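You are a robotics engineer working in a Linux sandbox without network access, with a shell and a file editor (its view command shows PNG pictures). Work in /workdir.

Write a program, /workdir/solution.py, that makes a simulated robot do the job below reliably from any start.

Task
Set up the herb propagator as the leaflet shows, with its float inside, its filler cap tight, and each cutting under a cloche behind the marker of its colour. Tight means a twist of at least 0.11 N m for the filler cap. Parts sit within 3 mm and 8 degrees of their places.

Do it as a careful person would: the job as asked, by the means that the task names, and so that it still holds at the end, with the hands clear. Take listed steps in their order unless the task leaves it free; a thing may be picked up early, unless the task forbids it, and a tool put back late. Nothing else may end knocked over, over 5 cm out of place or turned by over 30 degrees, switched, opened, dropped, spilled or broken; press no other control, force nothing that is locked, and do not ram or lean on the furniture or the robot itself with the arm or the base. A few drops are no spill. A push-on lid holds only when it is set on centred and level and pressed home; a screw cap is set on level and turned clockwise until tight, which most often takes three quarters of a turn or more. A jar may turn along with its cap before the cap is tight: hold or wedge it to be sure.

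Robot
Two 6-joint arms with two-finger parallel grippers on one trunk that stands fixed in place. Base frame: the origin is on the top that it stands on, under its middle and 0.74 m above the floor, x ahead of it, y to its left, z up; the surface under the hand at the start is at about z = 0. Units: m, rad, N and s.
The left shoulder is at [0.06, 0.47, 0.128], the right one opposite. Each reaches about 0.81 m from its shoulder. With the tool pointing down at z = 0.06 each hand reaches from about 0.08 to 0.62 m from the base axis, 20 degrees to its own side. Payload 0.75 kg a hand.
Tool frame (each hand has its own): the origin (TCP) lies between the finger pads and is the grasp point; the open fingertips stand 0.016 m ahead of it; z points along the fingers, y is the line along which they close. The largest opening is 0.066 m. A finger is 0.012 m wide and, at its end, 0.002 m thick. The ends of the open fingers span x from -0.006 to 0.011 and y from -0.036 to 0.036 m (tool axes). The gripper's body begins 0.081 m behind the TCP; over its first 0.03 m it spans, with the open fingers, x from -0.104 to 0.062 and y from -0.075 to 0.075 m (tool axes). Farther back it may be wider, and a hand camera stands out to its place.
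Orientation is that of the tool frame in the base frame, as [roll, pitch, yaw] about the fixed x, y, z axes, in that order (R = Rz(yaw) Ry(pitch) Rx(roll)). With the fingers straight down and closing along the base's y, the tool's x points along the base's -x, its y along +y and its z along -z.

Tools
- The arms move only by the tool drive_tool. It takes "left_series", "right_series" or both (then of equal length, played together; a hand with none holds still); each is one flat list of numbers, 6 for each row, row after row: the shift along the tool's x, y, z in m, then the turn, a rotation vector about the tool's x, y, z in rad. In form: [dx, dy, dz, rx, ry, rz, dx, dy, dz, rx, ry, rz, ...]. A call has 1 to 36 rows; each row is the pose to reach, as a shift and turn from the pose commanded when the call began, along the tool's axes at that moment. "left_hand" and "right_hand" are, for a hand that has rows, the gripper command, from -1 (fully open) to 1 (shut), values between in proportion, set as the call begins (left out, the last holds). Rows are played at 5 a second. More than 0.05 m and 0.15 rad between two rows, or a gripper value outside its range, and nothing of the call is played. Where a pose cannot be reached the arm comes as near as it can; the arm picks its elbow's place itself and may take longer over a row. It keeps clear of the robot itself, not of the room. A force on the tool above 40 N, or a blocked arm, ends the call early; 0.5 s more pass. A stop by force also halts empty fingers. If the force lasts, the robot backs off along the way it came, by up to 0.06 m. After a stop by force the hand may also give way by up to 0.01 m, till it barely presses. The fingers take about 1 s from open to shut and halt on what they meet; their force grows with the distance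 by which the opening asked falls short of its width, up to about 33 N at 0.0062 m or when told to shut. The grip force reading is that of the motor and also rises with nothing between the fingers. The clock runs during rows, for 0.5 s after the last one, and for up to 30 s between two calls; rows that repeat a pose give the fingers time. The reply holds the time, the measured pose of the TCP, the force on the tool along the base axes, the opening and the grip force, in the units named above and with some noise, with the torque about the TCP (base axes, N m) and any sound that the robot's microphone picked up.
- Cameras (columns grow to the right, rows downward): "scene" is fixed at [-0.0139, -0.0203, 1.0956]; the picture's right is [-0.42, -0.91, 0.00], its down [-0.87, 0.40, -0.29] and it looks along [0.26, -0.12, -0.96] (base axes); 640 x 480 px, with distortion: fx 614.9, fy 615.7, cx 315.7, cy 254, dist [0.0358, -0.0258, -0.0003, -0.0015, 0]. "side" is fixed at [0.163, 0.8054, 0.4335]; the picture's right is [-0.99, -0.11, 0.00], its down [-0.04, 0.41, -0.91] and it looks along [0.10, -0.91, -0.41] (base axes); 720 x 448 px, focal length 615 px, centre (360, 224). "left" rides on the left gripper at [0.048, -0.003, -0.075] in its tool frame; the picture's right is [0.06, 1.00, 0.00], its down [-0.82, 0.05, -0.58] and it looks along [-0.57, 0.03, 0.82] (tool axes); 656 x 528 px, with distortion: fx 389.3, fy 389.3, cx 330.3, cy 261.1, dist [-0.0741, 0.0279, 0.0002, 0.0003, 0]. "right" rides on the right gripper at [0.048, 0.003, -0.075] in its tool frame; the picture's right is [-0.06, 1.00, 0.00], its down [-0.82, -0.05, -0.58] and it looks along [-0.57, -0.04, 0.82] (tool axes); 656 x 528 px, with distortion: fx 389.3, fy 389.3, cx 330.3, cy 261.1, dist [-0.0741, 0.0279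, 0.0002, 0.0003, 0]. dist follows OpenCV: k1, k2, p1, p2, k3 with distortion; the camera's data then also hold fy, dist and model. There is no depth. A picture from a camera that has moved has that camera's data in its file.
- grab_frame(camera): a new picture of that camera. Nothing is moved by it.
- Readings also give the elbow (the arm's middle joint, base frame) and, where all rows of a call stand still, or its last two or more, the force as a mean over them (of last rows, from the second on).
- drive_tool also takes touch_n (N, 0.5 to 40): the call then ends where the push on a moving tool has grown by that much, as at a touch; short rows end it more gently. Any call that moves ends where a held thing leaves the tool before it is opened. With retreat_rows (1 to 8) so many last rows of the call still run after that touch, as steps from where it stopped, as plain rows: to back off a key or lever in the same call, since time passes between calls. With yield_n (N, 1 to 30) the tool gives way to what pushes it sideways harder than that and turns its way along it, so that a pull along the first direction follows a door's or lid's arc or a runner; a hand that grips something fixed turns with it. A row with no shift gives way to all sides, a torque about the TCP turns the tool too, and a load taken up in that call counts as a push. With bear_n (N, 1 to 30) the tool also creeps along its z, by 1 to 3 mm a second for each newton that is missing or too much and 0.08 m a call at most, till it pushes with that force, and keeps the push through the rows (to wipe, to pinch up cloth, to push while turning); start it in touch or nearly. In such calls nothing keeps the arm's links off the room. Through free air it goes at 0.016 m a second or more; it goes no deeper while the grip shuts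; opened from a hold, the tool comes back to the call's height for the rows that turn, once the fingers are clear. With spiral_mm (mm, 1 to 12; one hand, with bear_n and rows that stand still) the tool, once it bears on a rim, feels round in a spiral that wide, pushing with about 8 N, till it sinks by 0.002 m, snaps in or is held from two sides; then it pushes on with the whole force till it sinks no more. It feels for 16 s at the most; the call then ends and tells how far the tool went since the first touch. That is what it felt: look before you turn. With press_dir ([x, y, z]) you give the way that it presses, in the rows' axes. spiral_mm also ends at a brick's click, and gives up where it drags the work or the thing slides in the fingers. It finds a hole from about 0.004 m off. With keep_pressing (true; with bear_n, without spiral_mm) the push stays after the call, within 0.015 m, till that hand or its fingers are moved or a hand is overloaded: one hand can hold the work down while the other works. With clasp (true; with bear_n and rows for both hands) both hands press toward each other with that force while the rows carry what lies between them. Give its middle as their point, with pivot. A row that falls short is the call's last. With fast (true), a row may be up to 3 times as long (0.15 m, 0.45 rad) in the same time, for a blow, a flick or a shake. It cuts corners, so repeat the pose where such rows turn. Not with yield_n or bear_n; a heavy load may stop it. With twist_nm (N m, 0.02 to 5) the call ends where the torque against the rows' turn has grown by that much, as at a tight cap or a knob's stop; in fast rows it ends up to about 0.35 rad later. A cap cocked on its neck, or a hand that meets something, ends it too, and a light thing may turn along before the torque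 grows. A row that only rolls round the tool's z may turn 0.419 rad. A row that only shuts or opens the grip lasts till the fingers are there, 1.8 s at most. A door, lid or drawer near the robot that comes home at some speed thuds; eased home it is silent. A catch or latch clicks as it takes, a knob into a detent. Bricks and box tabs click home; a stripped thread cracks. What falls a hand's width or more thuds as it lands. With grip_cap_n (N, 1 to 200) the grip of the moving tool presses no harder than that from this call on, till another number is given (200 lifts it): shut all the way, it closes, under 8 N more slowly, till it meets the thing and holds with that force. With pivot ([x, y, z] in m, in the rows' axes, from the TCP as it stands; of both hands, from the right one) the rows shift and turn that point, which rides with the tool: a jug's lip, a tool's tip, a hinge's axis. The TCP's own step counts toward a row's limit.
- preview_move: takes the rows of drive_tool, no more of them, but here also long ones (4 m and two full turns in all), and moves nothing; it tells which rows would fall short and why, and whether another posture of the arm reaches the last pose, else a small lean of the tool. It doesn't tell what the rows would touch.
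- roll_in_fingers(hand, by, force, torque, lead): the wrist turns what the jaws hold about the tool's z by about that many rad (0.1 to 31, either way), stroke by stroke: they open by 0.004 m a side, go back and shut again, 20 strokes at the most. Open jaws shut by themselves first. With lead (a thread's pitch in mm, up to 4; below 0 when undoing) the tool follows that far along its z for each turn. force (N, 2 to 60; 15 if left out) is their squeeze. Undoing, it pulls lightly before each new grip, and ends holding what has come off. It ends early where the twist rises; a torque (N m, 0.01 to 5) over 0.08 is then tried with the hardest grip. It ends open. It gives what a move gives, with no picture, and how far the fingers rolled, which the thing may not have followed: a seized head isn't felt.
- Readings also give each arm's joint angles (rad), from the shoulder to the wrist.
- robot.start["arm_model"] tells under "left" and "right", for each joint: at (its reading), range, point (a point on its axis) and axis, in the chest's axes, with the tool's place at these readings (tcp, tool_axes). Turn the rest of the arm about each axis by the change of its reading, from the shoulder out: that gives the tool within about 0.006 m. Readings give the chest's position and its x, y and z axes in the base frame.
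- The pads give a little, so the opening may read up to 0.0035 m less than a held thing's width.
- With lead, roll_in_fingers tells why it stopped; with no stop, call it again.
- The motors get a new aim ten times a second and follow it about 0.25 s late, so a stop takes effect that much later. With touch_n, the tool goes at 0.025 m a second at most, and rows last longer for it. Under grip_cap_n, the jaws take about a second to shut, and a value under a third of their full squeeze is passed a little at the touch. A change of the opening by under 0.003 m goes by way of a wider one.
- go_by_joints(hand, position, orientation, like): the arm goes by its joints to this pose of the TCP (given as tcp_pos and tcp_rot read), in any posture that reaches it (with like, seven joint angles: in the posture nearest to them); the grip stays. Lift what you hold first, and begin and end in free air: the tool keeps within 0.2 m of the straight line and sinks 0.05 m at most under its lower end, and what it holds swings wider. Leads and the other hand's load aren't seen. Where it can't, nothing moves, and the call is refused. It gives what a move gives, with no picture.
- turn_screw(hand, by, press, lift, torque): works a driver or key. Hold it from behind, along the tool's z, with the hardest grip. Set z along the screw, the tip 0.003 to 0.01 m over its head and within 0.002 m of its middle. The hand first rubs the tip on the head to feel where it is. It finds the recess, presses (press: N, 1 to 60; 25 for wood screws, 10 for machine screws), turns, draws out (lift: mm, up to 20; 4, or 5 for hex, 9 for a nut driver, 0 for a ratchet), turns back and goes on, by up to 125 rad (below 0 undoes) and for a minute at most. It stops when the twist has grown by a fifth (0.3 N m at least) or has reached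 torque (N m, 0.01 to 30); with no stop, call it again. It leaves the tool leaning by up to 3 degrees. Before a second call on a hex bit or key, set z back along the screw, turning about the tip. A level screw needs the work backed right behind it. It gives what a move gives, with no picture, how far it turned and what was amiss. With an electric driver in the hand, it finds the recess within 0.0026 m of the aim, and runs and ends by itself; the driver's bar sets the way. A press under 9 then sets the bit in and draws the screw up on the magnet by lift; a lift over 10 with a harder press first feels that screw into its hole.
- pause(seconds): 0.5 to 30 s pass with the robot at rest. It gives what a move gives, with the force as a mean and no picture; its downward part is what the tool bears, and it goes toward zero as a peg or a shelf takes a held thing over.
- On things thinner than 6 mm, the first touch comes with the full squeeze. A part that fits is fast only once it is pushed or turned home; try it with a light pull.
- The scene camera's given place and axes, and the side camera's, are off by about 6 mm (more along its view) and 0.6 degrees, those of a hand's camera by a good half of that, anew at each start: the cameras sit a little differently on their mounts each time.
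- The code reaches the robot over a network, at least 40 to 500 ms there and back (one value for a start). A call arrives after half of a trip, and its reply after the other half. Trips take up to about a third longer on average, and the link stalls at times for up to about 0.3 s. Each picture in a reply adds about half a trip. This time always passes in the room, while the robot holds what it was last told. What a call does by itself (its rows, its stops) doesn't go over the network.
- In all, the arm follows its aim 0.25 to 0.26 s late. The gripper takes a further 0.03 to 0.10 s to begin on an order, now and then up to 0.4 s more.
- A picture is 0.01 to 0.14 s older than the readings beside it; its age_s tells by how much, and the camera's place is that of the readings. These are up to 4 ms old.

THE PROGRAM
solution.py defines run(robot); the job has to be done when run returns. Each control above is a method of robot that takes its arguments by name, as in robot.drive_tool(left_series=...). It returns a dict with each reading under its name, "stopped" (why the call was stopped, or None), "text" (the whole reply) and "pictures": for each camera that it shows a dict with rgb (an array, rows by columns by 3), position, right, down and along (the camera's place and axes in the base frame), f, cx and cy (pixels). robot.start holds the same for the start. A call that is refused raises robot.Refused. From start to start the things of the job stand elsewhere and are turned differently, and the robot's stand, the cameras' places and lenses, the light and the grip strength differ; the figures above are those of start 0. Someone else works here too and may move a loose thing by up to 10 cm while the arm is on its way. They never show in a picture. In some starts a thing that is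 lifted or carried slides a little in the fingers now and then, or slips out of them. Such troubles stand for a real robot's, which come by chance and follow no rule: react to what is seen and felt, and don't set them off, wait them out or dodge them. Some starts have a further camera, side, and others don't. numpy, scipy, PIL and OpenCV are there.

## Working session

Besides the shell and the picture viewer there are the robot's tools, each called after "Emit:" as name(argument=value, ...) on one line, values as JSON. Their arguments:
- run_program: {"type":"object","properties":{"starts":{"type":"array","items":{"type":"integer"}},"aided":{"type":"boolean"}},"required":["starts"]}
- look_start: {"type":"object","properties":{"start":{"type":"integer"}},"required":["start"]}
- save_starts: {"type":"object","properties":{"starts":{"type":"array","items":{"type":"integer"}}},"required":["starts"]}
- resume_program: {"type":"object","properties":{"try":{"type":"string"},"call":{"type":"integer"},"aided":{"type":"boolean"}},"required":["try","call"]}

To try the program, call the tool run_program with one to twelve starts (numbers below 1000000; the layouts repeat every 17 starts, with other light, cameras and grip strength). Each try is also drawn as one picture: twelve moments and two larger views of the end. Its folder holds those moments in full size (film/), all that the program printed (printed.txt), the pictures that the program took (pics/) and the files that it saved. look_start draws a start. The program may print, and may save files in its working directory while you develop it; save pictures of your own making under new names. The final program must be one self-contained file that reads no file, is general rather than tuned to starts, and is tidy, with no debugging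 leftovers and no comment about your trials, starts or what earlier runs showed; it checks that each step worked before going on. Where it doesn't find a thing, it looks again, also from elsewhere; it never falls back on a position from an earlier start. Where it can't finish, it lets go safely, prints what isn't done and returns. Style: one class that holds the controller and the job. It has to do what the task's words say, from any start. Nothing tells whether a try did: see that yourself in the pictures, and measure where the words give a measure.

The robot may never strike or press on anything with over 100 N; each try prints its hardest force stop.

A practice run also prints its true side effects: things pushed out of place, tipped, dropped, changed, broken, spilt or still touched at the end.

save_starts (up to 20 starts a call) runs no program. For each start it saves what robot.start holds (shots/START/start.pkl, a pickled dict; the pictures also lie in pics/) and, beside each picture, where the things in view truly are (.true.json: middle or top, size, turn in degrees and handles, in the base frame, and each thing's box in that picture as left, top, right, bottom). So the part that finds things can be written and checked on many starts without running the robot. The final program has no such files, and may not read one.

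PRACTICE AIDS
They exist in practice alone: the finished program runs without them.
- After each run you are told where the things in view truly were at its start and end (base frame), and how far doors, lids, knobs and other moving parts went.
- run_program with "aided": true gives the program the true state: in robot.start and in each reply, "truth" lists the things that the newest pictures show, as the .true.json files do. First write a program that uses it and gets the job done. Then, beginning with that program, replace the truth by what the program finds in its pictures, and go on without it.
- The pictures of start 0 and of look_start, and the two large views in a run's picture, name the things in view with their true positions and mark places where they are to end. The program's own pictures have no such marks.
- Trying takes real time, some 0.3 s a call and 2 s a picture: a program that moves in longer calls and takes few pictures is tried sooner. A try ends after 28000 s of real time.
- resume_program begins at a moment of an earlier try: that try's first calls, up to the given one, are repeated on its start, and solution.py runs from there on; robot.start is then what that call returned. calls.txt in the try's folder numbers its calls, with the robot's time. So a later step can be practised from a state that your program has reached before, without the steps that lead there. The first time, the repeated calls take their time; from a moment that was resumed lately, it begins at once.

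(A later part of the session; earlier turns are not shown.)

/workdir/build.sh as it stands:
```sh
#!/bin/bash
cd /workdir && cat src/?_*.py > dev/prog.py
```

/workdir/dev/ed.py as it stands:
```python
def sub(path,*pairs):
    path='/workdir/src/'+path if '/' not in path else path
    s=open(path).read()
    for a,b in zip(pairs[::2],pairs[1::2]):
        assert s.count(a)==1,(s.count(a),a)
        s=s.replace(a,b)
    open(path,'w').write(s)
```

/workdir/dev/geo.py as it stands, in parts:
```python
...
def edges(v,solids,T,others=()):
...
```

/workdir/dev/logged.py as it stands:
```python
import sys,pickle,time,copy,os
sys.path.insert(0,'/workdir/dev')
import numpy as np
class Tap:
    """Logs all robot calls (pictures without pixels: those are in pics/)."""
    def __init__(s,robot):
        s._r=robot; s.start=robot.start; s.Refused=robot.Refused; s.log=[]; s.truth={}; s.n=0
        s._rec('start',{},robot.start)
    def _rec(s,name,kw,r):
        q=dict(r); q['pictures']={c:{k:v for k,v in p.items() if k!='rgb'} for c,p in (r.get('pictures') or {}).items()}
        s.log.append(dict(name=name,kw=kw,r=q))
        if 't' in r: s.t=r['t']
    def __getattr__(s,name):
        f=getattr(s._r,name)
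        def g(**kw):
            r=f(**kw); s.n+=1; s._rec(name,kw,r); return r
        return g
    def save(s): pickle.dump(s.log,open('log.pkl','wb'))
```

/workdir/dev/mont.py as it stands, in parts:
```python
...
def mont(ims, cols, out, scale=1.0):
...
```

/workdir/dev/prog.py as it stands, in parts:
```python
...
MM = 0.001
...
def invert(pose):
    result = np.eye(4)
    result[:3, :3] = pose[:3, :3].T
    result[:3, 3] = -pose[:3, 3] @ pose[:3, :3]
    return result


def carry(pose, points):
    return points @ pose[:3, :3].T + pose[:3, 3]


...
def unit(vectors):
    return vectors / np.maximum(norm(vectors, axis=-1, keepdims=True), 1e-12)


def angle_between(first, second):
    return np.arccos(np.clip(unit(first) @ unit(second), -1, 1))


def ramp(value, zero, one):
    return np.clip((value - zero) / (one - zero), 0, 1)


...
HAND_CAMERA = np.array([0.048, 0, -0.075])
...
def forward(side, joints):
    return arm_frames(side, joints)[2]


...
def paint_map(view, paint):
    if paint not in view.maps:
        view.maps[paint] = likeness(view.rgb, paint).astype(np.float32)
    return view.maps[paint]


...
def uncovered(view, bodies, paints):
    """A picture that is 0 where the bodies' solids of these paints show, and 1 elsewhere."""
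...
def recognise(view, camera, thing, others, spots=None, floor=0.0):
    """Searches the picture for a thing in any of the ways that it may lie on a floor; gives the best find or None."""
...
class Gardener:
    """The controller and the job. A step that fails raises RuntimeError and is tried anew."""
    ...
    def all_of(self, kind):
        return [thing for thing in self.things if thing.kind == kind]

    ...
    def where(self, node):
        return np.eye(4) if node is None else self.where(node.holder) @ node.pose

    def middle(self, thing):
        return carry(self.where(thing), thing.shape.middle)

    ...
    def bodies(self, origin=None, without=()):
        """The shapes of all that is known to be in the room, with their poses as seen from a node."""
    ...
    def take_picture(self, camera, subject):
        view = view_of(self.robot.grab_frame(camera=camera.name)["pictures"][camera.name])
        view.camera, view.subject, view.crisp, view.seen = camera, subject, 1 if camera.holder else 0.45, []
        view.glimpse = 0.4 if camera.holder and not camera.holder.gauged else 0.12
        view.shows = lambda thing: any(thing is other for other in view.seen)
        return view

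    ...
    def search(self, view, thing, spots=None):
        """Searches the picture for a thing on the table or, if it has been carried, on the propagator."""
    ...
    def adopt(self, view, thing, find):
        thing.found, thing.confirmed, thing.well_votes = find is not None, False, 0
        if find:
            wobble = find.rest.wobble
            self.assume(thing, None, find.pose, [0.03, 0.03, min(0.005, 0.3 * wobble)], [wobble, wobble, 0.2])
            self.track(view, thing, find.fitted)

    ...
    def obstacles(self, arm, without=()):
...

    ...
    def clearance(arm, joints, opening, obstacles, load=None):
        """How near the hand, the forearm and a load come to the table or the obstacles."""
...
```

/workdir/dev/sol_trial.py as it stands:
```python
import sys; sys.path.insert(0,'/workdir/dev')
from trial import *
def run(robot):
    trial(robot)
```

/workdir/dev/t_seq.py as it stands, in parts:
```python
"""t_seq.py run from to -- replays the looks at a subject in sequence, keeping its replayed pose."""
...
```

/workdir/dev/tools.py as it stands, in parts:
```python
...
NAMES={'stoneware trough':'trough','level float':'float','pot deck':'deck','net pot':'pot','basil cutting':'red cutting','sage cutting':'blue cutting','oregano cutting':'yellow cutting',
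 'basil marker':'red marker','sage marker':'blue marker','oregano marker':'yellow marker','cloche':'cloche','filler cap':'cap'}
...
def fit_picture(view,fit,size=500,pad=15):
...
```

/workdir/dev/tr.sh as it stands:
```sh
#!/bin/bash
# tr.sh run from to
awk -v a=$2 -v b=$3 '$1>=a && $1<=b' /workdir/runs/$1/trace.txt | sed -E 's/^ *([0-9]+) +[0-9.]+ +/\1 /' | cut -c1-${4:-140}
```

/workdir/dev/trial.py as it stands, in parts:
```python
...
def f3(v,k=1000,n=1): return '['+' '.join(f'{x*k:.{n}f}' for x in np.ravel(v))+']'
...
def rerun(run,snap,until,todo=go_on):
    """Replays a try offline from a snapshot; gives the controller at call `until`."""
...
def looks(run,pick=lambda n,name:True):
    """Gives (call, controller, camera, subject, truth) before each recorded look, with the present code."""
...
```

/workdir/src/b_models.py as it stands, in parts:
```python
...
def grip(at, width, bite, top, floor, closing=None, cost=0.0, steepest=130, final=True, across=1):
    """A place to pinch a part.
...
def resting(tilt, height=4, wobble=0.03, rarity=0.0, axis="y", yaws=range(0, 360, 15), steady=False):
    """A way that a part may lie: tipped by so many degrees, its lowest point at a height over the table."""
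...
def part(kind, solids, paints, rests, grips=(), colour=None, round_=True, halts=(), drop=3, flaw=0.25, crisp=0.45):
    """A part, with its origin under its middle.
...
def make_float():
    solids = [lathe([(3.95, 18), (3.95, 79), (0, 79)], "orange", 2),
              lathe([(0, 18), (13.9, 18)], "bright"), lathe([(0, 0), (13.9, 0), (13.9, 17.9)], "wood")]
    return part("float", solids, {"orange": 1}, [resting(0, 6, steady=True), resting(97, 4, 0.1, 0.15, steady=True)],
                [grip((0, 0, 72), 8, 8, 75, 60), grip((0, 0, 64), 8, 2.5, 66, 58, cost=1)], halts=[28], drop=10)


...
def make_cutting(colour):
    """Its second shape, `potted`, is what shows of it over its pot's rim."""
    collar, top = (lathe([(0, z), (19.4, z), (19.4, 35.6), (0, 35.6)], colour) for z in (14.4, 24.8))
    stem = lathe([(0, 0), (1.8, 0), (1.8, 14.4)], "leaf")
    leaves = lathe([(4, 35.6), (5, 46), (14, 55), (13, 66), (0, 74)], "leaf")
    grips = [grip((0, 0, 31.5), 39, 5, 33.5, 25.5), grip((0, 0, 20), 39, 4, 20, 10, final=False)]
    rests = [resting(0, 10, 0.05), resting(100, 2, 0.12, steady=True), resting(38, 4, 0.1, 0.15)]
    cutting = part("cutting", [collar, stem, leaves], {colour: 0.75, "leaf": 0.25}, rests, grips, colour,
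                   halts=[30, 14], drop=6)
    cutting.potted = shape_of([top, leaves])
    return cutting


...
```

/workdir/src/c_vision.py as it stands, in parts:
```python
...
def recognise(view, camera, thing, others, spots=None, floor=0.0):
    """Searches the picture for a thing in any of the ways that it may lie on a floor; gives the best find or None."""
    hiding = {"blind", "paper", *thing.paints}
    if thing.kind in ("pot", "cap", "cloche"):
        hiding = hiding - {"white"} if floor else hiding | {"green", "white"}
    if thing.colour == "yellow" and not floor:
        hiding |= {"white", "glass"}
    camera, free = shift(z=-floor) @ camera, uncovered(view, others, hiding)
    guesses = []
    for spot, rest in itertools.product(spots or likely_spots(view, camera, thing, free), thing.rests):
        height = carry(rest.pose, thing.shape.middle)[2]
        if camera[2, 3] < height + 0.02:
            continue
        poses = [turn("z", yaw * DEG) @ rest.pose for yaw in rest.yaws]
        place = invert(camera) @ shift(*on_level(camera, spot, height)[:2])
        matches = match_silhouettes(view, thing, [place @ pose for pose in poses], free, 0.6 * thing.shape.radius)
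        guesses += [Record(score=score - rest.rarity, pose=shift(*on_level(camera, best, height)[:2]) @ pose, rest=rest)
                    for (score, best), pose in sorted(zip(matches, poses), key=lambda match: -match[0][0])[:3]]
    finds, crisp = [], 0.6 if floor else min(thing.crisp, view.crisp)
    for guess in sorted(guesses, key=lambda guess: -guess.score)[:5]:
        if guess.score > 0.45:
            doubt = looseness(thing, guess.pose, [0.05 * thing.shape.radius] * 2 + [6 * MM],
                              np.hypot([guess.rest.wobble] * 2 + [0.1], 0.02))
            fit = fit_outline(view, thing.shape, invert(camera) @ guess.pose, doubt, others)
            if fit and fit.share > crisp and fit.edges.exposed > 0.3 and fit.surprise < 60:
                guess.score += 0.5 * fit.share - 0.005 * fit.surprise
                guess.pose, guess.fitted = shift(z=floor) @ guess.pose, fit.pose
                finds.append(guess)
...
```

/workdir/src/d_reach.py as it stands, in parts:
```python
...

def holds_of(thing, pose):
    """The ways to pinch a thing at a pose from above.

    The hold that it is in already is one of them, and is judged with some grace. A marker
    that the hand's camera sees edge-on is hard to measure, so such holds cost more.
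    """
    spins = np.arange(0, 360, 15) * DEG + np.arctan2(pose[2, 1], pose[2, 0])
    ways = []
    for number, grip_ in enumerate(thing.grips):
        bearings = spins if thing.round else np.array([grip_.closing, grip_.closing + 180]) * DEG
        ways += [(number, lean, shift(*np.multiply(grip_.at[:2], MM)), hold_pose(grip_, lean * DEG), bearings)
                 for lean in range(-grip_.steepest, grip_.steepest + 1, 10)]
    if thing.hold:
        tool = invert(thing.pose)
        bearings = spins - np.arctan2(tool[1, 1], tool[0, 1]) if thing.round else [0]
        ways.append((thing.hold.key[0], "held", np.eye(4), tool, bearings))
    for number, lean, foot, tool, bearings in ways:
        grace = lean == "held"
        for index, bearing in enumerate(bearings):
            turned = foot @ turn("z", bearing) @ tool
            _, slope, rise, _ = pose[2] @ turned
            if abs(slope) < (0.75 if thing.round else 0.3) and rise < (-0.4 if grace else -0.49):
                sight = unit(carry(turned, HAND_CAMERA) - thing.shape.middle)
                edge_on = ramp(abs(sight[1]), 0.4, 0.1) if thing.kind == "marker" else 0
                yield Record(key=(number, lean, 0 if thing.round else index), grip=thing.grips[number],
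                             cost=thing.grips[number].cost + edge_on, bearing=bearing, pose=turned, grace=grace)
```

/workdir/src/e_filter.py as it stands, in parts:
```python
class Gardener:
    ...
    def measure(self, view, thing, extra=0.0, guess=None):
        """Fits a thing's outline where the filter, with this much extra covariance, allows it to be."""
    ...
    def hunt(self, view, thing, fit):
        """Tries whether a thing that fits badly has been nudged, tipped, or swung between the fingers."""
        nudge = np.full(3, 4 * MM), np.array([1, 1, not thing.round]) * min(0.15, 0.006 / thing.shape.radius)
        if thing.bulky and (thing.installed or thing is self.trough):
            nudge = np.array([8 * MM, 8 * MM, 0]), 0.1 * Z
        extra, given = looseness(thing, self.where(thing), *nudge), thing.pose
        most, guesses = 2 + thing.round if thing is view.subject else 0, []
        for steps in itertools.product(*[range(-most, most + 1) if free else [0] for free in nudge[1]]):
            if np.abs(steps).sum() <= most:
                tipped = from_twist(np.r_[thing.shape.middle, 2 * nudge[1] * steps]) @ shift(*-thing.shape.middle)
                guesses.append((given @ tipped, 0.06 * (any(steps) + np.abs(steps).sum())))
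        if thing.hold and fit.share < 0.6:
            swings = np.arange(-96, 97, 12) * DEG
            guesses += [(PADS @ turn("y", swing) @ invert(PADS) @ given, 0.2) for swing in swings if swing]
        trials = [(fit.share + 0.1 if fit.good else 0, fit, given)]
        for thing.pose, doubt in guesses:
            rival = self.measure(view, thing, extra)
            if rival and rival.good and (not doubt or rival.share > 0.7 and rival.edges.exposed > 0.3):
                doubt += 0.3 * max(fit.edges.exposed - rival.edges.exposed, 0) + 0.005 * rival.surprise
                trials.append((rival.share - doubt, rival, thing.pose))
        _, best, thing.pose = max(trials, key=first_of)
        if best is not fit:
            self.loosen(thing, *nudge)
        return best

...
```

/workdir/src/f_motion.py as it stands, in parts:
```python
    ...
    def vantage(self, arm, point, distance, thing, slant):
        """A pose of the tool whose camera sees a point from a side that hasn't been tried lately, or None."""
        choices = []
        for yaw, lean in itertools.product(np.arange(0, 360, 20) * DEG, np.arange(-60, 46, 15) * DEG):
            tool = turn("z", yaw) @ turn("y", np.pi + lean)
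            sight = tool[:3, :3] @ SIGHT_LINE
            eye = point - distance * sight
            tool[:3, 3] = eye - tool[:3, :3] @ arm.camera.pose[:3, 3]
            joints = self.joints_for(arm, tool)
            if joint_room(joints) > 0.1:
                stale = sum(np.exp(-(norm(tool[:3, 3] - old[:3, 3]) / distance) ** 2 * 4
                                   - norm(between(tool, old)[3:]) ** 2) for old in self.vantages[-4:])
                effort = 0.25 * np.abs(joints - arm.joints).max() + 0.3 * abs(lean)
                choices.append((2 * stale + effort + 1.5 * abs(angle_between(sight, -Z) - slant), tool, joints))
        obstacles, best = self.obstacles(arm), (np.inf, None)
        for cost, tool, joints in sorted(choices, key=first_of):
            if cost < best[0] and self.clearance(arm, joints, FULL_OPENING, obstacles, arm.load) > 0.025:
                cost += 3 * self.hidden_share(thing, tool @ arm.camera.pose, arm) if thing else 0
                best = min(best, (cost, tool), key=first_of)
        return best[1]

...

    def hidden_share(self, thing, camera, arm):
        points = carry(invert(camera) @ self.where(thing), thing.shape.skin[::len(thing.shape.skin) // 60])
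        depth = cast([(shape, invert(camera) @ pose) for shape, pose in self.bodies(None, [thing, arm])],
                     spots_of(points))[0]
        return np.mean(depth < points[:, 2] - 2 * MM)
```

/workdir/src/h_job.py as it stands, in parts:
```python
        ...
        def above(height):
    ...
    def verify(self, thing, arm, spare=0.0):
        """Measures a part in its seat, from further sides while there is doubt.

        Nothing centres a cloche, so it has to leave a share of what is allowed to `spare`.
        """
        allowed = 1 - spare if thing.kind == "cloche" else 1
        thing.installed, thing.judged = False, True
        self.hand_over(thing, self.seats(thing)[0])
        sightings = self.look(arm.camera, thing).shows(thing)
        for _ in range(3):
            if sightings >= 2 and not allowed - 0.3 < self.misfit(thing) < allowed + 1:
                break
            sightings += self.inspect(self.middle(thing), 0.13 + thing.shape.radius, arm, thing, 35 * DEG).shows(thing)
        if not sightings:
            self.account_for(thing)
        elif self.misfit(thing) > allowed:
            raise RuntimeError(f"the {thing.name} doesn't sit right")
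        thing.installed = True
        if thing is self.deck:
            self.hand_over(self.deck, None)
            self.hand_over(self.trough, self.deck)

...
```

View /workdir/tmp/m.png

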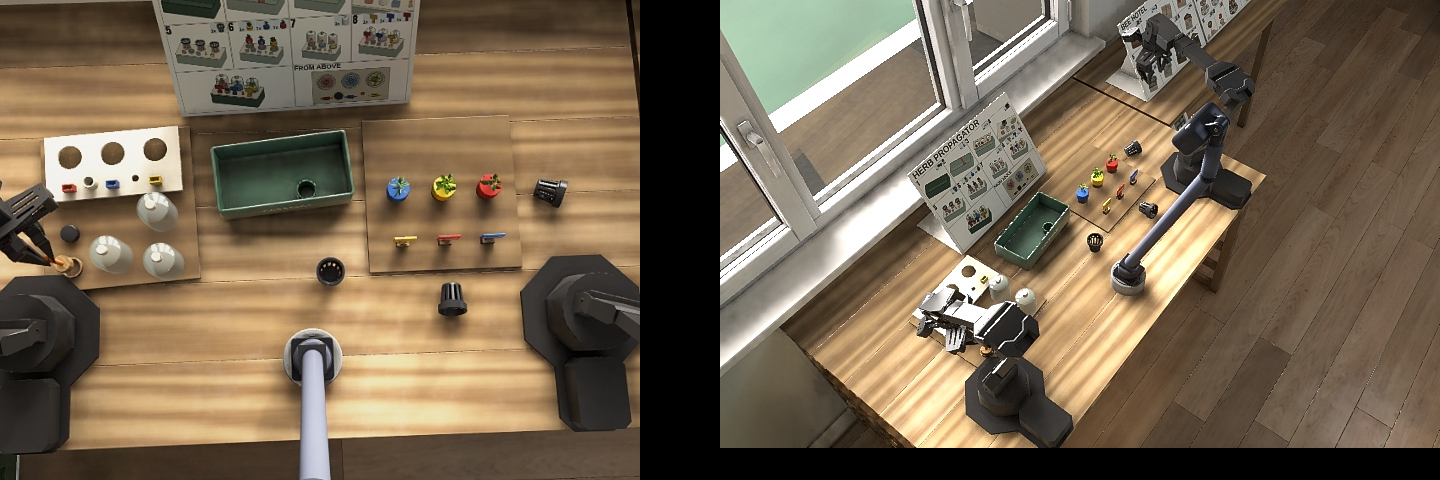

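```bash
cd /workdir; sed -n '1,245p' src/c_vision.py
```

```text
# ---------------------------------------------------------------- pictures

def bleached(colour, glare):
    """Adds to the map of a colour the patches of glare that border on it."""
    patches = cv2.connectedComponents(np.uint8(glare > 0))[1]
    border = np.bincount(patches.ravel(), cv2.dilate(np.uint8(colour > 0.8), None).ravel())
    return np.maximum(colour, 0.7 * glare * (border > 0.01 * np.bincount(patches.ravel()))[patches])


def likeness(rgb, paint):
    """How much each pixel looks like a paint rather than like the wooden table."""
    r, g, b = np.moveaxis(rgb, -1, 0)
    low, top = np.minimum(np.minimum(r, g), b), np.maximum(np.maximum(r, g), b) + 8
    glare = ramp(g / max(g.max(), 220), 0.9, 0.96)
    if paint == "glare":
        return glare
    if paint == "sheen":
        return ramp(top / max(top.max(), 228), 0.88, 0.94) * ramp(low / top, 0.35, 0.5)
    if paint == "white":
        return low / 255 * ramp(low / top, 0.35, 0.8)
    if paint in ("glass", "paper"):
        return ramp((r - b) / top, 0.55, 0.05) * ramp(top, 35, 80) * ramp((g - r) / top, 0.22, 0.1)
    if paint == "black":
        return ramp(np.log(top), 5.4, 3.9) * ramp((r - b) / top, 0.55, 0.12) * ramp((g - r) / top, 0.25, 0.08)
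    if paint == "red":
        return ramp((r - g) / top, 0.28, 0.55) * ramp((g - b) / top, 0.28, 0.14)
    if paint == "blue":
        return ramp((b - r) / top, 0.1, 0.4) * ramp((b - g) / top, 0.0, 0.12)
    if paint == "yellow":
        return bleached(ramp((2 * g - b - r) / top, 0.1, 0.35) * ramp((g - r) / top, 0.08, 0.01), glare)
    if paint == "orange":
        orange = ramp((r - b) / top, 0.45, 0.75) * ramp((g - b) / top, 0.1, 0.2) * ramp((r - g) / top, 0.1, 0.4)
        return bleached(orange, ramp(r / max(r.max(), 220), 0.92, 0.97) * ramp((r - b) / top, 0.12, 0.22))
    if paint == "green":
        return ramp((g - r) / top, -0.06, 0.14) * ramp((b - g) / top, 0.12, 0.02)
    if paint == "leaf":
        return ramp((g - r) / top, -0.06, 0.06) * ramp((g - b) / top, 0.05, 0.2) * (1 - glare)
    if paint == "warm":
        return np.clip(5 * (r - g) / top, -0.7, 0.7) + (b / 255) ** 3
    if paint == "bright":
        return np.log(top) / 1.5
    if paint == "rim":
        return likeness(rgb, "green") + np.log(top) / 1.5
    return np.zeros_like(r)


def view_of(picture):
    axes = Rotation.from_matrix(np.c_[picture["right"], picture["down"], picture["along"]])
    return Record(rgb=cv2.GaussianBlur(np.asarray(picture["rgb"], np.float32), (0, 0), 0.7), maps={},
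                  size=np.array(np.shape(picture["rgb"])[1::-1]), f=picture["f"],
                  focal=np.array([picture["f"], picture.get("fy", picture["f"])]),
                  centre=np.array([picture["cx"], picture["cy"]]) - 0.5,
                  lens=picture.get("dist", np.zeros(5)),
                  pose=from_twist(np.r_[picture["position"], axes.as_rotvec()]))


def paint_map(view, paint):
    if paint not in view.maps:
        view.maps[paint] = likeness(view.rgb, paint).astype(np.float32)
    return view.maps[paint]


def spots_of(points):
    return points[..., :2] / np.maximum(points[..., 2:], 1e-3)


def pixels(view, spots):
    x, y = spots[..., 0], spots[..., 1]
    k1, k2, p1, p2, k3 = view.lens
    square = np.minimum(x * x + y * y, 2.0)
    gain = 1 + square * (k1 + square * (k2 + square * k3))
    skew = np.clip(2 * (p1 * y + p2 * x), -0.1, 0.1)
    bent = np.stack([x * (gain + skew) + p2 * square, y * (gain + skew) + p1 * square], -1)
    return bent * view.focal + view.centre


def sample(image, at):
    return cv2.remap(image, at.astype(np.float32), None, cv2.INTER_LINEAR, borderMode=cv2.BORDER_REPLICATE)


def in_frame(view, at, margin=3):
    return ((at > margin) & (at < view.size - 1 - margin)).all(-1)


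def uncovered(view, bodies, paints):
    """A picture that is 0 where the bodies' solids of these paints show, and 1 elsewhere."""
    mask = np.ones(view.size[::-1], np.uint8)
    for shape, pose in bodies:
        for solid in (solid for solid in shape.solids if solid.paint in paints):
            points = carry(pose, solid.skin)
            points = points[points[:, 2] > 0.01]
            if len(points) > 3:
                cv2.fillConvexPoly(mask, cv2.convexHull(pixels(view, spots_of(points)).astype(np.int32)), 0)
    mask[[0, -1]] = mask[:, [0, -1]] = 0
    return cv2.erode(mask, np.ones((5, 5), np.uint8)).astype(np.float32)


def visible_edges(view, shape, pose, others):
    """The points of a shape's contour at which the picture should change from one paint to another."""
    points, tangents = joined([contour(solid, invert(pose)[:3, 3]) for solid in shape.solids])
    seen, tangents = carry(pose, points), tangents @ pose[:3, :3].T
    spots = spots_of(seen)
    along = tangents[:, :2] - spots * tangents[:, 2:]
    normals = unit(along[:, ::-1] * [1, -1])

    def sides(bodies, chosen):
        nudge = normals[chosen] * 0.2 / view.f
        found = cast(bodies, np.r_[spots[chosen] - nudge, spots[chosen] + nudge])
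        return [column.reshape(2, -1) for column in found]

    def shows(chosen, depth, paint):
        return ((paint[0] != paint[1]) & ~np.isin(paint, ("blind", "leaf", "soft", "flank")).any(0)
                & (depth.min(0) > seen[chosen, 2] - 4 * MM))

    chosen = np.flatnonzero((seen[:, 2] > 0.02) & (norm(along, axis=1) > 0.25))
    depth, paint = sides([(shape, pose)], chosen)
    keep = shows(chosen, depth, paint)
    whole = max(keep.sum(), 1)
    keep &= in_frame(view, pixels(view, spots[chosen]))
    chosen, depth, paint = chosen[keep], depth[:, keep], paint[:, keep]
    other_depth, other_paint = sides(others, chosen)
    other_paint[(other_paint == "blind") & (other_depth > seen[chosen, 2] + 0.02)] = ""
    other_paint[other_paint == "rim"] = "green"
    other_depth += 2 * MM
    depth, paint = np.minimum(depth, other_depth), np.where(other_depth < depth, other_paint, paint)
    paint[(paint == "white") & (paint[::-1] == "glass")] = "warm"
    keep = shows(chosen, depth, paint)
    chosen = chosen[keep]
    return Record(points=points[chosen], spots=spots[chosen], normals=normals[chosen], paints=paint[:, keep],
                  exposed=len(chosen) / whole)


def sidedness(view, edges, at):
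    """For each edge, how much more the pixels in its row of `at` look like its first side than its second."""
    signs = {paint: (edges.paints[0] == paint) * 1.0 - (edges.paints[1] == paint) for paint in np.unique(edges.paints)}
    return sum(sign[:, None] * sample(paint_map(view, paint), at) for paint, sign in signs.items())


def slide_edges(view, edges, pose, reach):
    """Shifts a pose by up to `reach` pixels so as to set most edges on a fitting change of colour."""
    seen = carry(pose, edges.points)
    steps = np.linspace(-reach, reach, min(2 * int(reach) + 1, 35))
    shifts = np.array(list(itertools.product(steps, steps)))
    votes = 0
    for across in np.array([1.2, 1.5 + reach / 12]) / view.f:
        first, second = [sidedness(view, edges, pixels(view, spots_of(seen) + edges.normals * side)[:, None] + shifts)
                         for side in (-across, across)]
        votes = votes + np.clip(first - second, -0.1, 0.3).mean(0)
    votes *= 1 - 0.15 * (shifts ** 2).sum(1) / reach ** 2
    return votes.max(), shift(*shifts[votes.argmax()] * seen[:, 2].mean() / view.f) @ pose


def find_edges(view, edges, reach):
    """How many pixels along its normal each edge shows in the picture, and whether it does."""
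    steps = np.arange(-reach - 3.0, reach + 4)
    at = pixels(view, edges.spots[:, None] + edges.normals[:, None] * steps[:, None] / view.f)
    fitting = sidedness(view, edges, at)
    contrast = (fitting[:, :-6] + fitting[:, 1:-5] - fitting[:, 5:-1] - fitting[:, 6:]) / 2
    colours = sample(view.rgb, at)
    slope = norm(colours[:, 3:-1] - colours[:, 1:-3], axis=2)
    before, here, after, steps = slope[:, :-2], slope[:, 1:-1], slope[:, 2:], steps[3:-3]
    wooden = np.isin(edges.paints, ("wood", "bright")).any(0)[:, None]
    contrast = np.maximum(contrast, wooden * 0.2 * ramp(here, 10, 30))
    score = np.minimum(contrast, 0.6) * np.sqrt(np.minimum(here, 60))
    faintest = np.where((edges.paints == "yellow").any(0), 10, 4)[:, None]
    score *= (here >= before) & (here > after) & (here > faintest) & (contrast > 0.06)
    score *= np.exp(-0.5 * (steps / (0.7 * reach + 0.5)) ** 2)
    best = np.arange(len(score)), score.argmax(1)
    bend = np.minimum(before[best] - 2 * here[best] + after[best], -1e-6)
    return steps[best[1]] + 0.5 * (before[best] - after[best]) / bend, score[best] > 0


def veiled(view, shape, edges):
    """Which edges of a shape are hidden by glare on its glass, by its own leaves or by the sheen on its top."""
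    def beside(paint, gap):
        at = pixels(view, edges.spots[:, None] + edges.normals[:, None] * np.c_[[-gap, gap]] / view.f)
        return sample(paint_map(view, paint), at)

    paints = {solid.paint for solid in shape.solids}
    if "glass" in paints:
        return beside("glare", 1.5).min(1) > 0.9
    if paints <= set(STATIONS):
        return (beside("sheen", 2.5).max(1) > 0.5) & (edges.points[:, 2] > shape.skin[:, 2].max() - 0.1 * MM)
    return beside("leaf" if "leaf" in paints else "", 1.5).max(1) > 0.5


def snap_outline(view, shape, pose, expected, prior, others, reach):
    """Moves a shape from a pose before the camera until its edges lie on the picture's nearby ones."""
    for span in [span for span in (16, 10, 6, 4) if span <= reach] + [3, 3]:
        edges = visible_edges(view, shape, pose, others)
        if len(edges.points) < 12:
            return None
        (offset, found), hidden = find_edges(view, edges, span), veiled(view, shape, edges)
        found &= ~hidden
        target = (edges.spots * edges.normals).sum(1) + offset / view.f
        for scale in np.array([2, 2, 1, 1]) * max(span / 5, 0.7):
            seen = carry(pose, edges.points)
            level = (spots_of(seen) * edges.normals).sum(1)
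            miss = (target - level) * view.f
            pull = (np.c_[edges.normals, -level] / seen[:, 2:] * view.f) @ pose[:3, :3]
            slopes = np.c_[pull, np.cross(edges.points, pull)]
            weight = found / (1 + (miss / scale) ** 2) ** 2 / (2 * scale) ** 2
            information = slopes.T @ (slopes * weight[:, None])
            push = slopes.T @ (weight * miss) - prior @ between(expected, pose)
            pose = pose @ from_twist(np.linalg.solve(information + prior, push))
    change = between(expected, pose)
    matched = found & (np.abs(miss) < max(1.2, 0.5 * MM * view.f / seen[:, 2].mean()))
    return Record(pose=pose, information=information, evidence=(information + prior) @ change, edges=edges,
                  surprise=change @ prior @ change, matched=matched, share=matched.mean() / (1 - 0.7 * hidden.mean()))


def fit_outline(view, shape, expected, spread, others, guess=None):
    """Fits a shape that is expected at a pose with a covariance; None if too little of it is in sight."""
    reaches = [4]
    if guess is None:
        middle = carry(expected, shape.middle)
        lever, scale = adjoint(invert(shift(*middle)) @ expected), view.f / max(middle[2], 0.06)
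        variances = np.diag(lever @ spread @ lever.T)
        slack, swing = scale * np.sqrt([9 * variances[:2].max(), 4 * variances[3:].max() * shape.radius ** 2])
        guess, edges = expected, visible_edges(view, shape, expected, others)
        if len(edges.points) < 12:
            return None
        if slack > 3:
            spin = 2 * np.sqrt(spread[5, 5])
            count = min(int(spin * shape.radius * scale / 3), 7)
            poses = [expected @ shift(*shape.middle) @ turn("z", spin * i / max(count, 1)) @ shift(*-shape.middle)
                     for i in range(-count, count + 1)]
            guess = max((slide_edges(view, edges, pose, min(slack, 70)) for pose in poses), key=first_of)[1]
        if swing > 2:
            reaches.append(4 + swing)
    fits = [snap_outline(view, shape, guess, expected, np.linalg.inv(spread), others, reach) for reach in reaches]
    return max(filter(None, fits), key=lambda fit: fit.share - 0.005 * fit.surprise, default=None)


def fit_noise(view, fit, flaw):
    """The covariance that blur, glare and flaws of the model leave in a fitted pose."""
    middle = fit.edges.points.mean(0)
    sight = middle - invert(fit.pose)[:3, 3]
    size = 2 * norm(fit.edges.points - middle, axis=1).mean()
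    flaw = (0.3 * norm(sight) / view.f + flaw) / fit.share ** 2
    noise = np.diag(np.repeat([flaw, flaw / size + 0.001], 3) ** 2)
    noise[:3, :3] += np.outer(sight, sight) * (flaw / size) ** 2
    lever = adjoint(shift(*middle))
    return lever @ noise @ lever.T
```

```bash
cd /workdir; dev/tr.sh 028_start110 440 560 130 | grep -v -E "step|SNAP|advance" | head -70
```

```text
441 look#104 right  deck:0.95/s1/e0.21 blue cutting:0.91/s0/e1.00 chg[0.0 -0.1 0.0] tilt0.4 ERR[-4.9 -0.2 -0.1]-1
451 fingers 47.3 -> 47.5 g0
453 look#105 right  deck:0.99/s1/e0.32 blue cutting:0.61/s1/e1.00 blue cutting:0.38/s2/e0.98X blue cutting:0.42/s1/e0.83X blue cut
454 travel r [278 9 167] w66.1
455 look#106 right  deck:0.99/s2/e0.39 blue cutting:0.85/s1/e1.00 chg[0.1 -0.2 -0.0] tilt0.1 ERR[-4.5 -0.7 -0.9]0
455 VERIFY blue cutting True [-0.4 19.7 -15.3] rot [-0.1 0.1 99.1]
457 PLAN red cutting right (1, -90, 0) 6.0 TABLE [363 -305 25]
458 travel r [364 -306 98] w49.6
460 look#107 right  red cutting:0.89/s1/e1.00 chg[-0.9 0.6 0.8] tilt102.8 ERR[-4.6 -0.5 -0.1]-1
465 look#108 right  red cutting:0.89/s1/e1.00 chg[0.0 0.2 0.1] tilt102.7 ERR[-4.5 -0.3 -0.0]-1
473 fingers 0.0 -> 37.0 g16
475 look#109 right  red cutting:0.80/s0/e1.00 chg[0.0 0.1 -0.2] tilt102.1 ERR[-5.0 0.2 -0.7]-1
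475 TROUBLE Setback: the right arm finds no clear way.
477 PLAN red cutting right HELD 7.7 TABLE [362 -305 56]
477 TROUBLE Setback: the right arm finds no clear way.
479 PLAN red cutting right HELD 8.9 TABLE [362 -305 56]
479 TROUBLE Setback: the right arm finds no clear way.
481 PLAN red cutting right HELD 9.2 TABLE [362 -305 57]
481 TROUBLE Setback: the right arm finds no clear way.
483 PLAN red cutting right HELD 9.2 TABLE [363 -304 58]
483 TROUBLE Setback: the right arm finds no clear way.
485 PLAN red cutting right HELD 10.7 TABLE [363 -304 59]
485 TROUBLE Setback: the right arm finds no clear way.
487 PLAN red cutting right HELD 10.9 TABLE [363 -304 59]
487 TROUBLE Setback: the right arm finds no clear way.
489 PLAN red cutting right HELD 3.9 TABLE [363 -304 60]
490 travel r [486 -46 84] w37.0
492 look#110 right  red cutting:0.84/s0/e1.00 chg[-0.0 0.1 -0.1] tilt99.6 ERR[-5.1 -0.6 -1.0]-1
494 look#111 right  red cutting:0.84/s0/e1.00 chg[-0.0 0.0 -0.1] tilt99.7 ERR[-5.2 -0.3 -0.6]-1
498 fingers 47.0 -> 46.4 g0
502 travel r [397 -78 175] w65.8
503 look#112 right  red cutting:0.41/s0/e1.00X red cutting:0.54/s1/e1.00 red cutting:0.63/s0/e1.00 red cutting:0.63/s0/e1.00 red c
504 travel r [469 -93 183] w65.8
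505 look#113 right  red cutting:0.93/s2/e1.00 chg[-1.4 -0.8 3.0] tilt38.7 ERR[7.8 -7.4 16.5]-104
505 PLAN red cutting left (0, -60, 0) 1.8 seat [474 -33 49]
506 travel r [294 -548 249] w65.8
507 travel l [455 -13 114] w49.2
509 look#114 left  red cutting:0.92/s2/e1.00 chg[-0.5 -0.7 0.9] tilt37.6 ERR[7.3 -8.0 17.5]-105
515 look#115 left  red cutting:0.66/s3/e1.00 chg[0.1 0.1 0.4] tilt37.7 ERR[7.5 -7.9 17.8]-105
522 fingers 0.0 -> 37.9 g15
524 look#116 left  red cutting:0.58/s3/e1.00 red cutting:0.08/s2/e0.78X red cutting:0.26/s1/e0.89X red cutting:0.18/s1/e0.87X red 
525 travel l [310 89 142] w37.9
527 look#117 left  deck:0.67/s1/e0.31X deck:0.67/s0/e0.31X red cutting:0.81/s0/e1.00 chg[-0.1 -0.0 -0.1] tilt0.5 ERR[-4.1 0.4 25.3
529 look#118 left  deck:0.77/s1/e0.31 red cutting:0.82/s0/e1.00 chg[0.1 -0.1 0.1] tilt0.2 ERR[-5.1 0.2 24.2]-178
534 TROUBLE Setback: the red cutting doesn't go into its place.
537 PLAN red cutting left HELD 2.7 seat [302 76 160]
538 travel l [309 90 141] w37.8
540 look#119 left  deck:0.66/s1/e0.30X red cutting:0.59/s0/e0.86 red cutting:0.22/s2/e0.76X red cutting:0.44/s1/e0.84X red cutting
540 TROUBLE Setback: the red cutting has swung in the fingers.
542 PLAN red cutting left HELD 4.6 TABLE [301 79 138]
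543 travel l [397 480 82] w37.6
545 look#120 left  red cutting:0.84/s0/e1.00 chg[-0.0 -0.0 -0.1] tilt100.0 ERR[-17.6 -20.6 -3.6]19
549 look#121 left  red cutting:0.90/s0/e1.00 chg[-0.0 -0.0 -0.1] tilt99.9 ERR[-17.6 -20.2 -4.4]19
```

```bash
cd /workdir/dev; cp sol_trial.py ../solution.py; python - <<'EOF'
from trial import *
real=Gardener.travel
def travel(s,arm,end,opening=None):
    print('start',np.round(arm.joints,2),'end',np.round(end,2),f3(forward(arm.side,end)[:3,3]))
    O=s.obstacles(arm)
    for rise in (0,.2,.55):
        lift=rise*np.array([0,-1,0,0,0,0]); route=[arm.joints,arm.joints+lift,end+lift,end]
        print(rise,[[int(1e3*s.clearance(arm,j,arm.opening,O,arm.load)) for j in np.linspace(a,b,7)] for a,b in zip(route,route[1:])])
    return real(s,arm,end,opening)
Gardener.travel=travel
g=rerun('028_start110',475,478)
EOF
```

```text
start [ 0.6   0.13  1.98 -0.27  1.09 -1.11] end [1.28 0.11 1.98 0.33 1.01 0.59] [112.3 -105.1 78.2]
0 [[41, 41, 41, 41, 41, 41, 41], [41, 20, 12, 12, -6, 3, 17], [17, 17, 17, 17, 17, 17, 17]]
0.2 [[41, 42, 42, 42, 42, 42, 42], [42, 42, 42, 37, 34, 19, -7], [-7, -4, 0, 4, 9, 14, 17]]
0.55 [[41, 42, 42, 42, 42, 42, 42], [42, 42, 42, 42, 42, 37, 2], [2, 6, 0, -4, -5, 6, 17]]
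```

```bash
cd /workdir; sed -n '/^# -* the arms/,/^# -* solids/p' src/a_geometry.py | head -120; grep -n "^# ---" src/a_geometry.py
```

```text
28:# ---------------------------------------------------------------- poses
86:# ---------------------------------------------------------------- arm
156:# ---------------------------------------------------------------- solids
```

```bash
cd /workdir/dev; python - <<'EOF'
from ed import sub
sub('b_models.py','''    return part("float", solids, {"orange": 1}, [resting(0, 6, steady=True), resting(97, 4, 0.1, 0.15, steady=True)],
                [grip((0, 0, 72), 8, 8, 75, 60), grip((0, 0, 64), 8, 2.5, 66, 58, cost=1)], halts=[28], drop=10)
''','''    grips = [grip((0, 0, 72), 8, 8, 75, 60), grip((0, 0, 64), 8, 2.5, 66, 58, cost=1)]
    rests = [resting(0, 6, steady=True), resting(97, 4, 0.1, 0.15, steady=True),
             *[resting(tilt, 8, 0.15, 0.2) for tilt in (30, 50, 70)]]
    return part("float", solids, {"orange": 1}, rests, grips, halts=[28], drop=10)
''',
'''    rests = [resting(0, 10, 0.05), resting(100, 2, 0.12, steady=True), resting(38, 4, 0.1, 0.15)]
''','''    rests = [resting(0, 10, 0.05), resting(100, 2, 0.12, steady=True),
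             *[resting(tilt, 4, 0.1, 0.15) for tilt in (38, 140)]]
''')
EOF
cd ..; ./build.sh; cd dev; cat > t_find.py <<'EOF'
"""t_find.py run name from to -- fresh searches for a thing in the recorded looks."""
from trial import *
run,name,a,b=sys.argv[1],sys.argv[2],int(sys.argv[3]),int(sys.argv[4]); ims=[]
for n,g,cam,sub,T in looks(run,lambda n,_:a<=n<=b):
    t=[t for t in g.things if t.name==name][0]; v=g.take_picture(cam,t); t0=time.time(); f=g.search(v,t); dt=time.time()-t0
    true=[(x['centre'],x['tilt']) for x in T if NAMES.get(x['name'])==name]
    if f:
        g.adopt(v,t,f); F=[x for y,x in getattr(v,'fits',[]) if y is t]
        print(n,cam.name,'%.1fs score %.2f'%(dt,f.score),f3(g.middle(t),1000,0),'tilt %.0f'%np.degrees(angle_between(g.where(t)[:3,2],Z)),'share',[round(x.share,2) for x in F[:1]],true)
        if F: ims.append(fit_picture(v,max(F,key=lambda x:x.share),300,25))
    else: print(n,cam.name,'none',true)
if ims: mont(ims[:12],4,'/workdir/tmp/m.png',.9)
EOF
python t_find.py 028_start110 "red cutting" 503 516; cp ../tmp/m.png ../tmp/m2.png; python t_find.py 028_start113 float 97 122
```

```text
503 right 0.8s score 1.25 [461 -27 30] tilt 140 share [np.float64(0.98)] [([0.466, -0.026, 0.032], 143)]
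505 right 0.8s score 1.13 [459 -26 31] tilt 138 share [np.float64(0.98)] [([0.466, -0.026, 0.032], 143)]
509 left 0.8s score 1.18 [460 -27 31] tilt 142 share [np.float64(0.94)] [([0.466, -0.026, 0.032], 143)]
515 left 0.4s score 1.21 [461 -27 33] tilt 143 share [np.float64(1.0)] [([0.466, -0.026, 0.032], 143)]
97 left 2.6s score 1.05 [169 443 44] tilt 49 share [np.float64(0.73)] [([0.173, 0.441, 0.043], 50)]
99 left none [([0.173, 0.441, 0.043], 50)]
101 left none [([0.173, 0.441, 0.043], 50)]
103 left none [([0.173, 0.441, 0.043], 50)]
105 scene none [([0.173, 0.441, 0.043], 50)]
107 left none [([0.173, 0.441, 0.043], 50)]
109 left 2.2s score 1.22 [170 442 44] tilt 49 share [np.float64(0.91)] [([0.173, 0.441, 0.043], 50)]
111 left 2.2s score 0.94 [176 434 50] tilt 31 share [np.float64(0.49)] [([0.173, 0.441, 0.043], 50)]
114 right none [([0.173, 0.441, 0.043], 50)]
116 right none [([0.173, 0.441, 0.043], 50)]
118 right 1.5s score 0.87 [324 237 44] tilt 53 share [np.float64(0.65)] [([0.173, 0.441, 0.043], 50)]
120 right none [([0.173, 0.441, 0.043], 50)]
122 right none [([0.173, 0.441, 0.043], 50)]
```

View /workdir/tmp/m2.png

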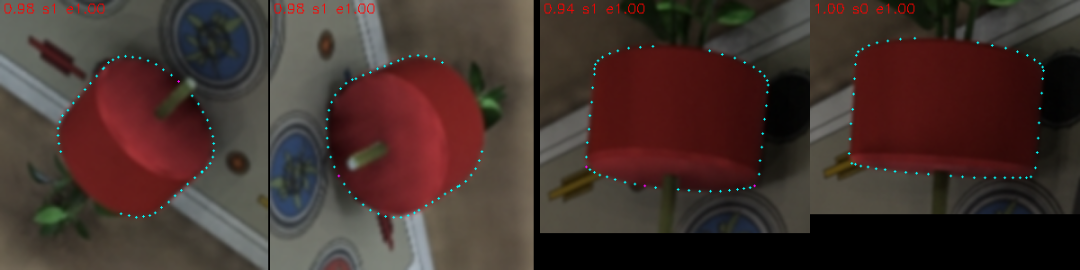

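```bash
cd /workdir/dev; python - <<'EOF'
from trial import *
ims=[]
realm=prog.match_silhouettes; realf=prog.fit_outline
for n,g,cam,sub,T in looks('028_start113',lambda n,_:n in(99,101,103,111)):
    t=g.all_of('float')[0]; v=g.take_picture(cam,t); S=[]; F=[]
    prog.match_silhouettes=lambda *a:(S.append(realm(*a)),S[-1])[1]
    prog.fit_outline=lambda *a:(F.append(realf(*a)),F[-1])[1]
    O=g.bodies(cam,[t]); recognise(v,g.where(cam),t,O)
    print(n,[round(float(max(x[0] for x in s)),2) for s in S],[(round(f.share,2),round(f.edges.exposed,2),round(f.surprise)) for f in F if f])
    free=uncovered(v,O,{'blind','paper','orange'})
    ims+=[np.uint8(v.rgb[...,::-1]),np.uint8(np.dstack([paint_map(v,'orange')*255]*2+[np.maximum(paint_map(v,'orange'),(1-free)*.4)*255]))]
mont(ims,4,'/workdir/tmp/m.png',.55)
EOF
```

```text
99 [0.84, 0.8, 0.82, 0.72, 0.75, 0.25, 0.42, 0.78, 0.6, 0.35, 0.67, 0.57, 0.69, 0.66, 0.58] [(np.float64(0.26), np.float64(0.77), 1), (np.float64(0.4), np.float64(0.81), 2), (np.float64(0.39), np.float64(0.73), 10), (np.float64(0.41), np.float64(0.85), 0), (np.float64(0.56), np.float64(0.21), 20)]
101 [0.3, 0.39, 0.65, 0.39, 0.3] []
103 [] []
111 [0.67, 0.65, 0.9, 0.69, 0.59, 0.35, 0.6, 0.89, 0.68, 0.43, 0.01, 0.51, 0.04, 0.09, 0.29] [(np.float64(0.48), np.float64(0.93), 1), (np.float64(0.14), np.float64(0.41), 1), (np.float64(0.62), np.float64(0.77), 26), (np.float64(0.21), np.float64(0.85), 8), (np.float64(0.29), np.float64(0.55), 1)]
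```

View /workdir/tmp/m.png

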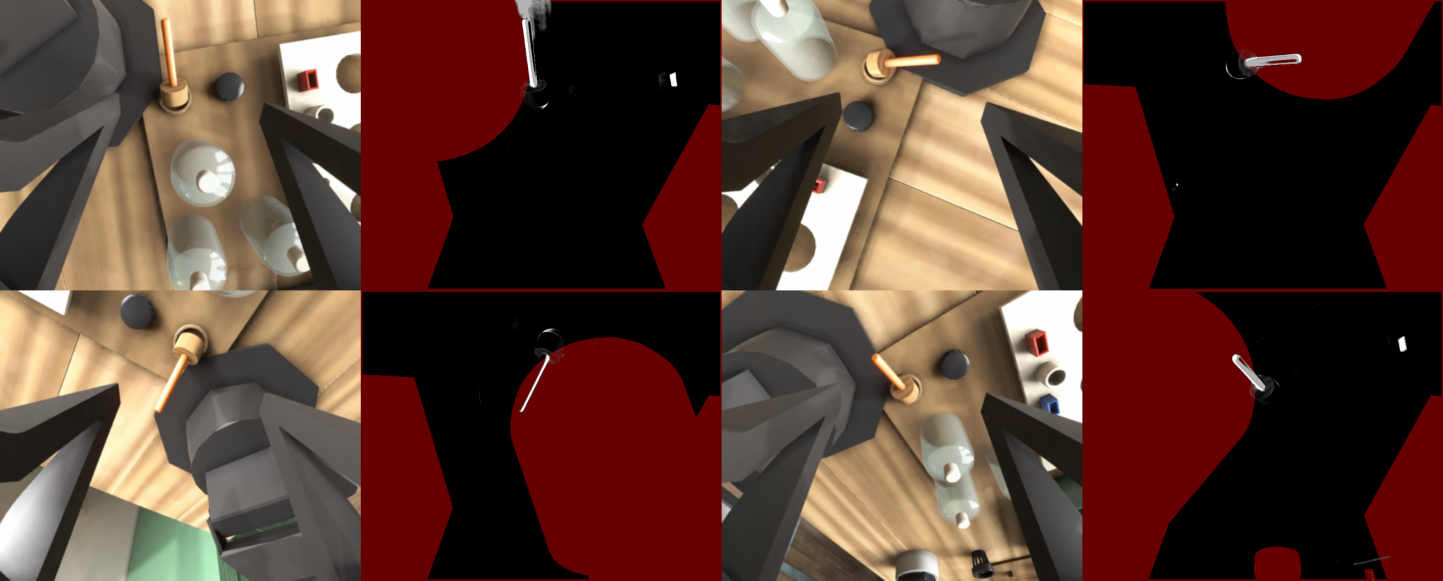

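```bash
cd /workdir/dev; python - <<'EOF'
from ed import sub
sub('c_vision.py','''    if thing.colour == "yellow" and not floor:
        hiding |= {"white", "glass"}
''','''    if thing.colour == "yellow" and not floor:
        hiding |= {"white", "glass"}
    if thing.kind == "float":
        hiding = {"paper", "red", "yellow"}
''','''key=lambda guess: -guess.score)[:5]:''','''key=lambda guess: -guess.score)[:max(5, 2 * len(thing.rests))]:''')
sub('e_filter.py','''            nudge = np.array([8 * MM, 8 * MM, 0]), 0.1 * Z
''','''            nudge = np.array([8 * MM, 8 * MM, 0]), 0.1 * Z
        if thing.kind == "marker" and thing.holder is self.deck:
            nudge = np.array([MM, 3 * MM, 2 * MM]), np.array([0.04, 0, 0])
''')
sub('d_reach.py','''def holds_of(thing, pose):
    """The ways to pinch a thing at a pose from above.

    The hold that it is in already is one of them, and is judged with some grace. A marker
    that the hand's camera sees edge-on is hard to measure, so such holds cost more.
    """
''','''def edge_on(thing, eye):
    """How nearly a point in a marker's frame sees it edge-on, from where it is hard to measure."""
    return ramp(abs(unit(eye - thing.shape.middle)[1]), 0.4, 0.1) if thing.kind == "marker" else 0


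def holds_of(thing, pose):
    """The ways to pinch a thing at a pose from above; the hold that it is in already is judged with some grace."""
''','''                sight = unit(carry(turned, HAND_CAMERA) - thing.shape.middle)
                edge_on = ramp(abs(sight[1]), 0.4, 0.1) if thing.kind == "marker" else 0
                yield Record(key=(number, lean, 0 if thing.round else index), grip=thing.grips[number],
                             cost=thing.grips[number].cost + edge_on, bearing=bearing, pose=turned, grace=grace)
''','''                yield Record(key=(number, lean, 0 if thing.round else index), grip=thing.grips[number],
                             cost=thing.grips[number].cost + edge_on(thing, carry(turned, HAND_CAMERA)),
                             bearing=bearing, pose=turned, grace=grace)
''')
sub('f_motion.py','''                cost += 3 * self.hidden_share(thing, tool @ arm.camera.pose, arm) if thing else 0
''','''                cost += 3 * self.obscurity(thing, tool @ arm.camera.pose, arm) if thing else 0
''','''    def hidden_share(self, thing, camera, arm):
        points = carry(invert(camera) @ self.where(thing), thing.shape.skin[::len(thing.shape.skin) // 60])
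''','''    def obscurity(self, thing, camera, arm):
        """How much of a thing is hidden from a camera at a pose, or is seen edge-on."""
        seen = invert(camera) @ self.where(thing)
        points = carry(seen, thing.shape.skin[::len(thing.shape.skin) // 60])
''','''        return np.mean(depth < points[:, 2] - 2 * MM)
''','''        return np.mean(depth < points[:, 2] - 2 * MM) + edge_on(thing, invert(seen)[:3, 3]) / 2
''')
sub('h_job.py','''        Nothing centres a cloche, so it has to leave a share of what is allowed to `spare`.
        """
        allowed = 1 - spare if thing.kind == "cloche" else 1
''','''        Nothing centres a cloche, so it has to leave a share of what is allowed to `spare`. A marker's
        socket lets it lean nearly as far as is allowed and no farther, so it only has to be in there.
        """
        allowed = {"cloche": 1 - spare, "marker": 1.6}.get(thing.kind, 1)
''')
EOF
cd ..; ./build.sh; cd dev; python t_find.py 028_start113 float 97 122 | grep -v "right none"; python t_seq.py 028_start108 887 903
```

```text
97 left 1.9s score 1.05 [169 443 44] tilt 49 share [np.float64(0.73)] [([0.173, 0.441, 0.043], 50)]
99 left 2.6s score 1.03 [171 442 43] tilt 49 share [np.float64(0.77)] [([0.173, 0.441, 0.043], 50)]
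101 left 2.2s score 1.16 [170 442 42] tilt 50 share [np.float64(0.92)] [([0.173, 0.441, 0.043], 50)]
103 left 1.7s score 0.74 [161 440 16] tilt 99 share [np.float64(0.59)] [([0.173, 0.441, 0.043], 50)]
105 scene 2.8s score 0.91 [169 442 44] tilt 51 share [np.float64(0.62)] [([0.173, 0.441, 0.043], 50)]
107 left 1.9s score 1.10 [172 441 44] tilt 48 share [np.float64(0.69)] [([0.173, 0.441, 0.043], 50)]
109 left 2.0s score 1.22 [170 442 44] tilt 49 share [np.float64(0.91)] [([0.173, 0.441, 0.043], 50)]
111 left 1.7s score 1.10 [172 441 43] tilt 50 share [np.float64(0.7)] [([0.173, 0.441, 0.043], 50)]
887 first 0.61/e0.38 chosen 0.61/e0.38 max 0.68 [0.2 3.1 -0.0] 0.0 tilt 1.0
890 first 0.77/e0.51 chosen 0.77/e0.51 max 0.78 [0.9 3.8 -0.6] -3.5 tilt 2.5
892 first 0.69/e0.58 chosen 0.69/e0.58 max 0.73 [0.1 3.5 0.1] -2.2 tilt 3.8
894 first 0.59/e0.40 chosen 0.59/e0.40 max 0.71 [-0.1 3.5 1.0] -2.0 tilt 4.0
900 first 0.88/e0.54 chosen 0.88/e0.54 max 0.91 [-0.0 3.2 1.3] -1.6 tilt 4.4
903 first 0.81/e0.52 chosen 0.81/e0.52 max 0.82 [0.0 3.5 1.2] -1.4 tilt 4.6
```

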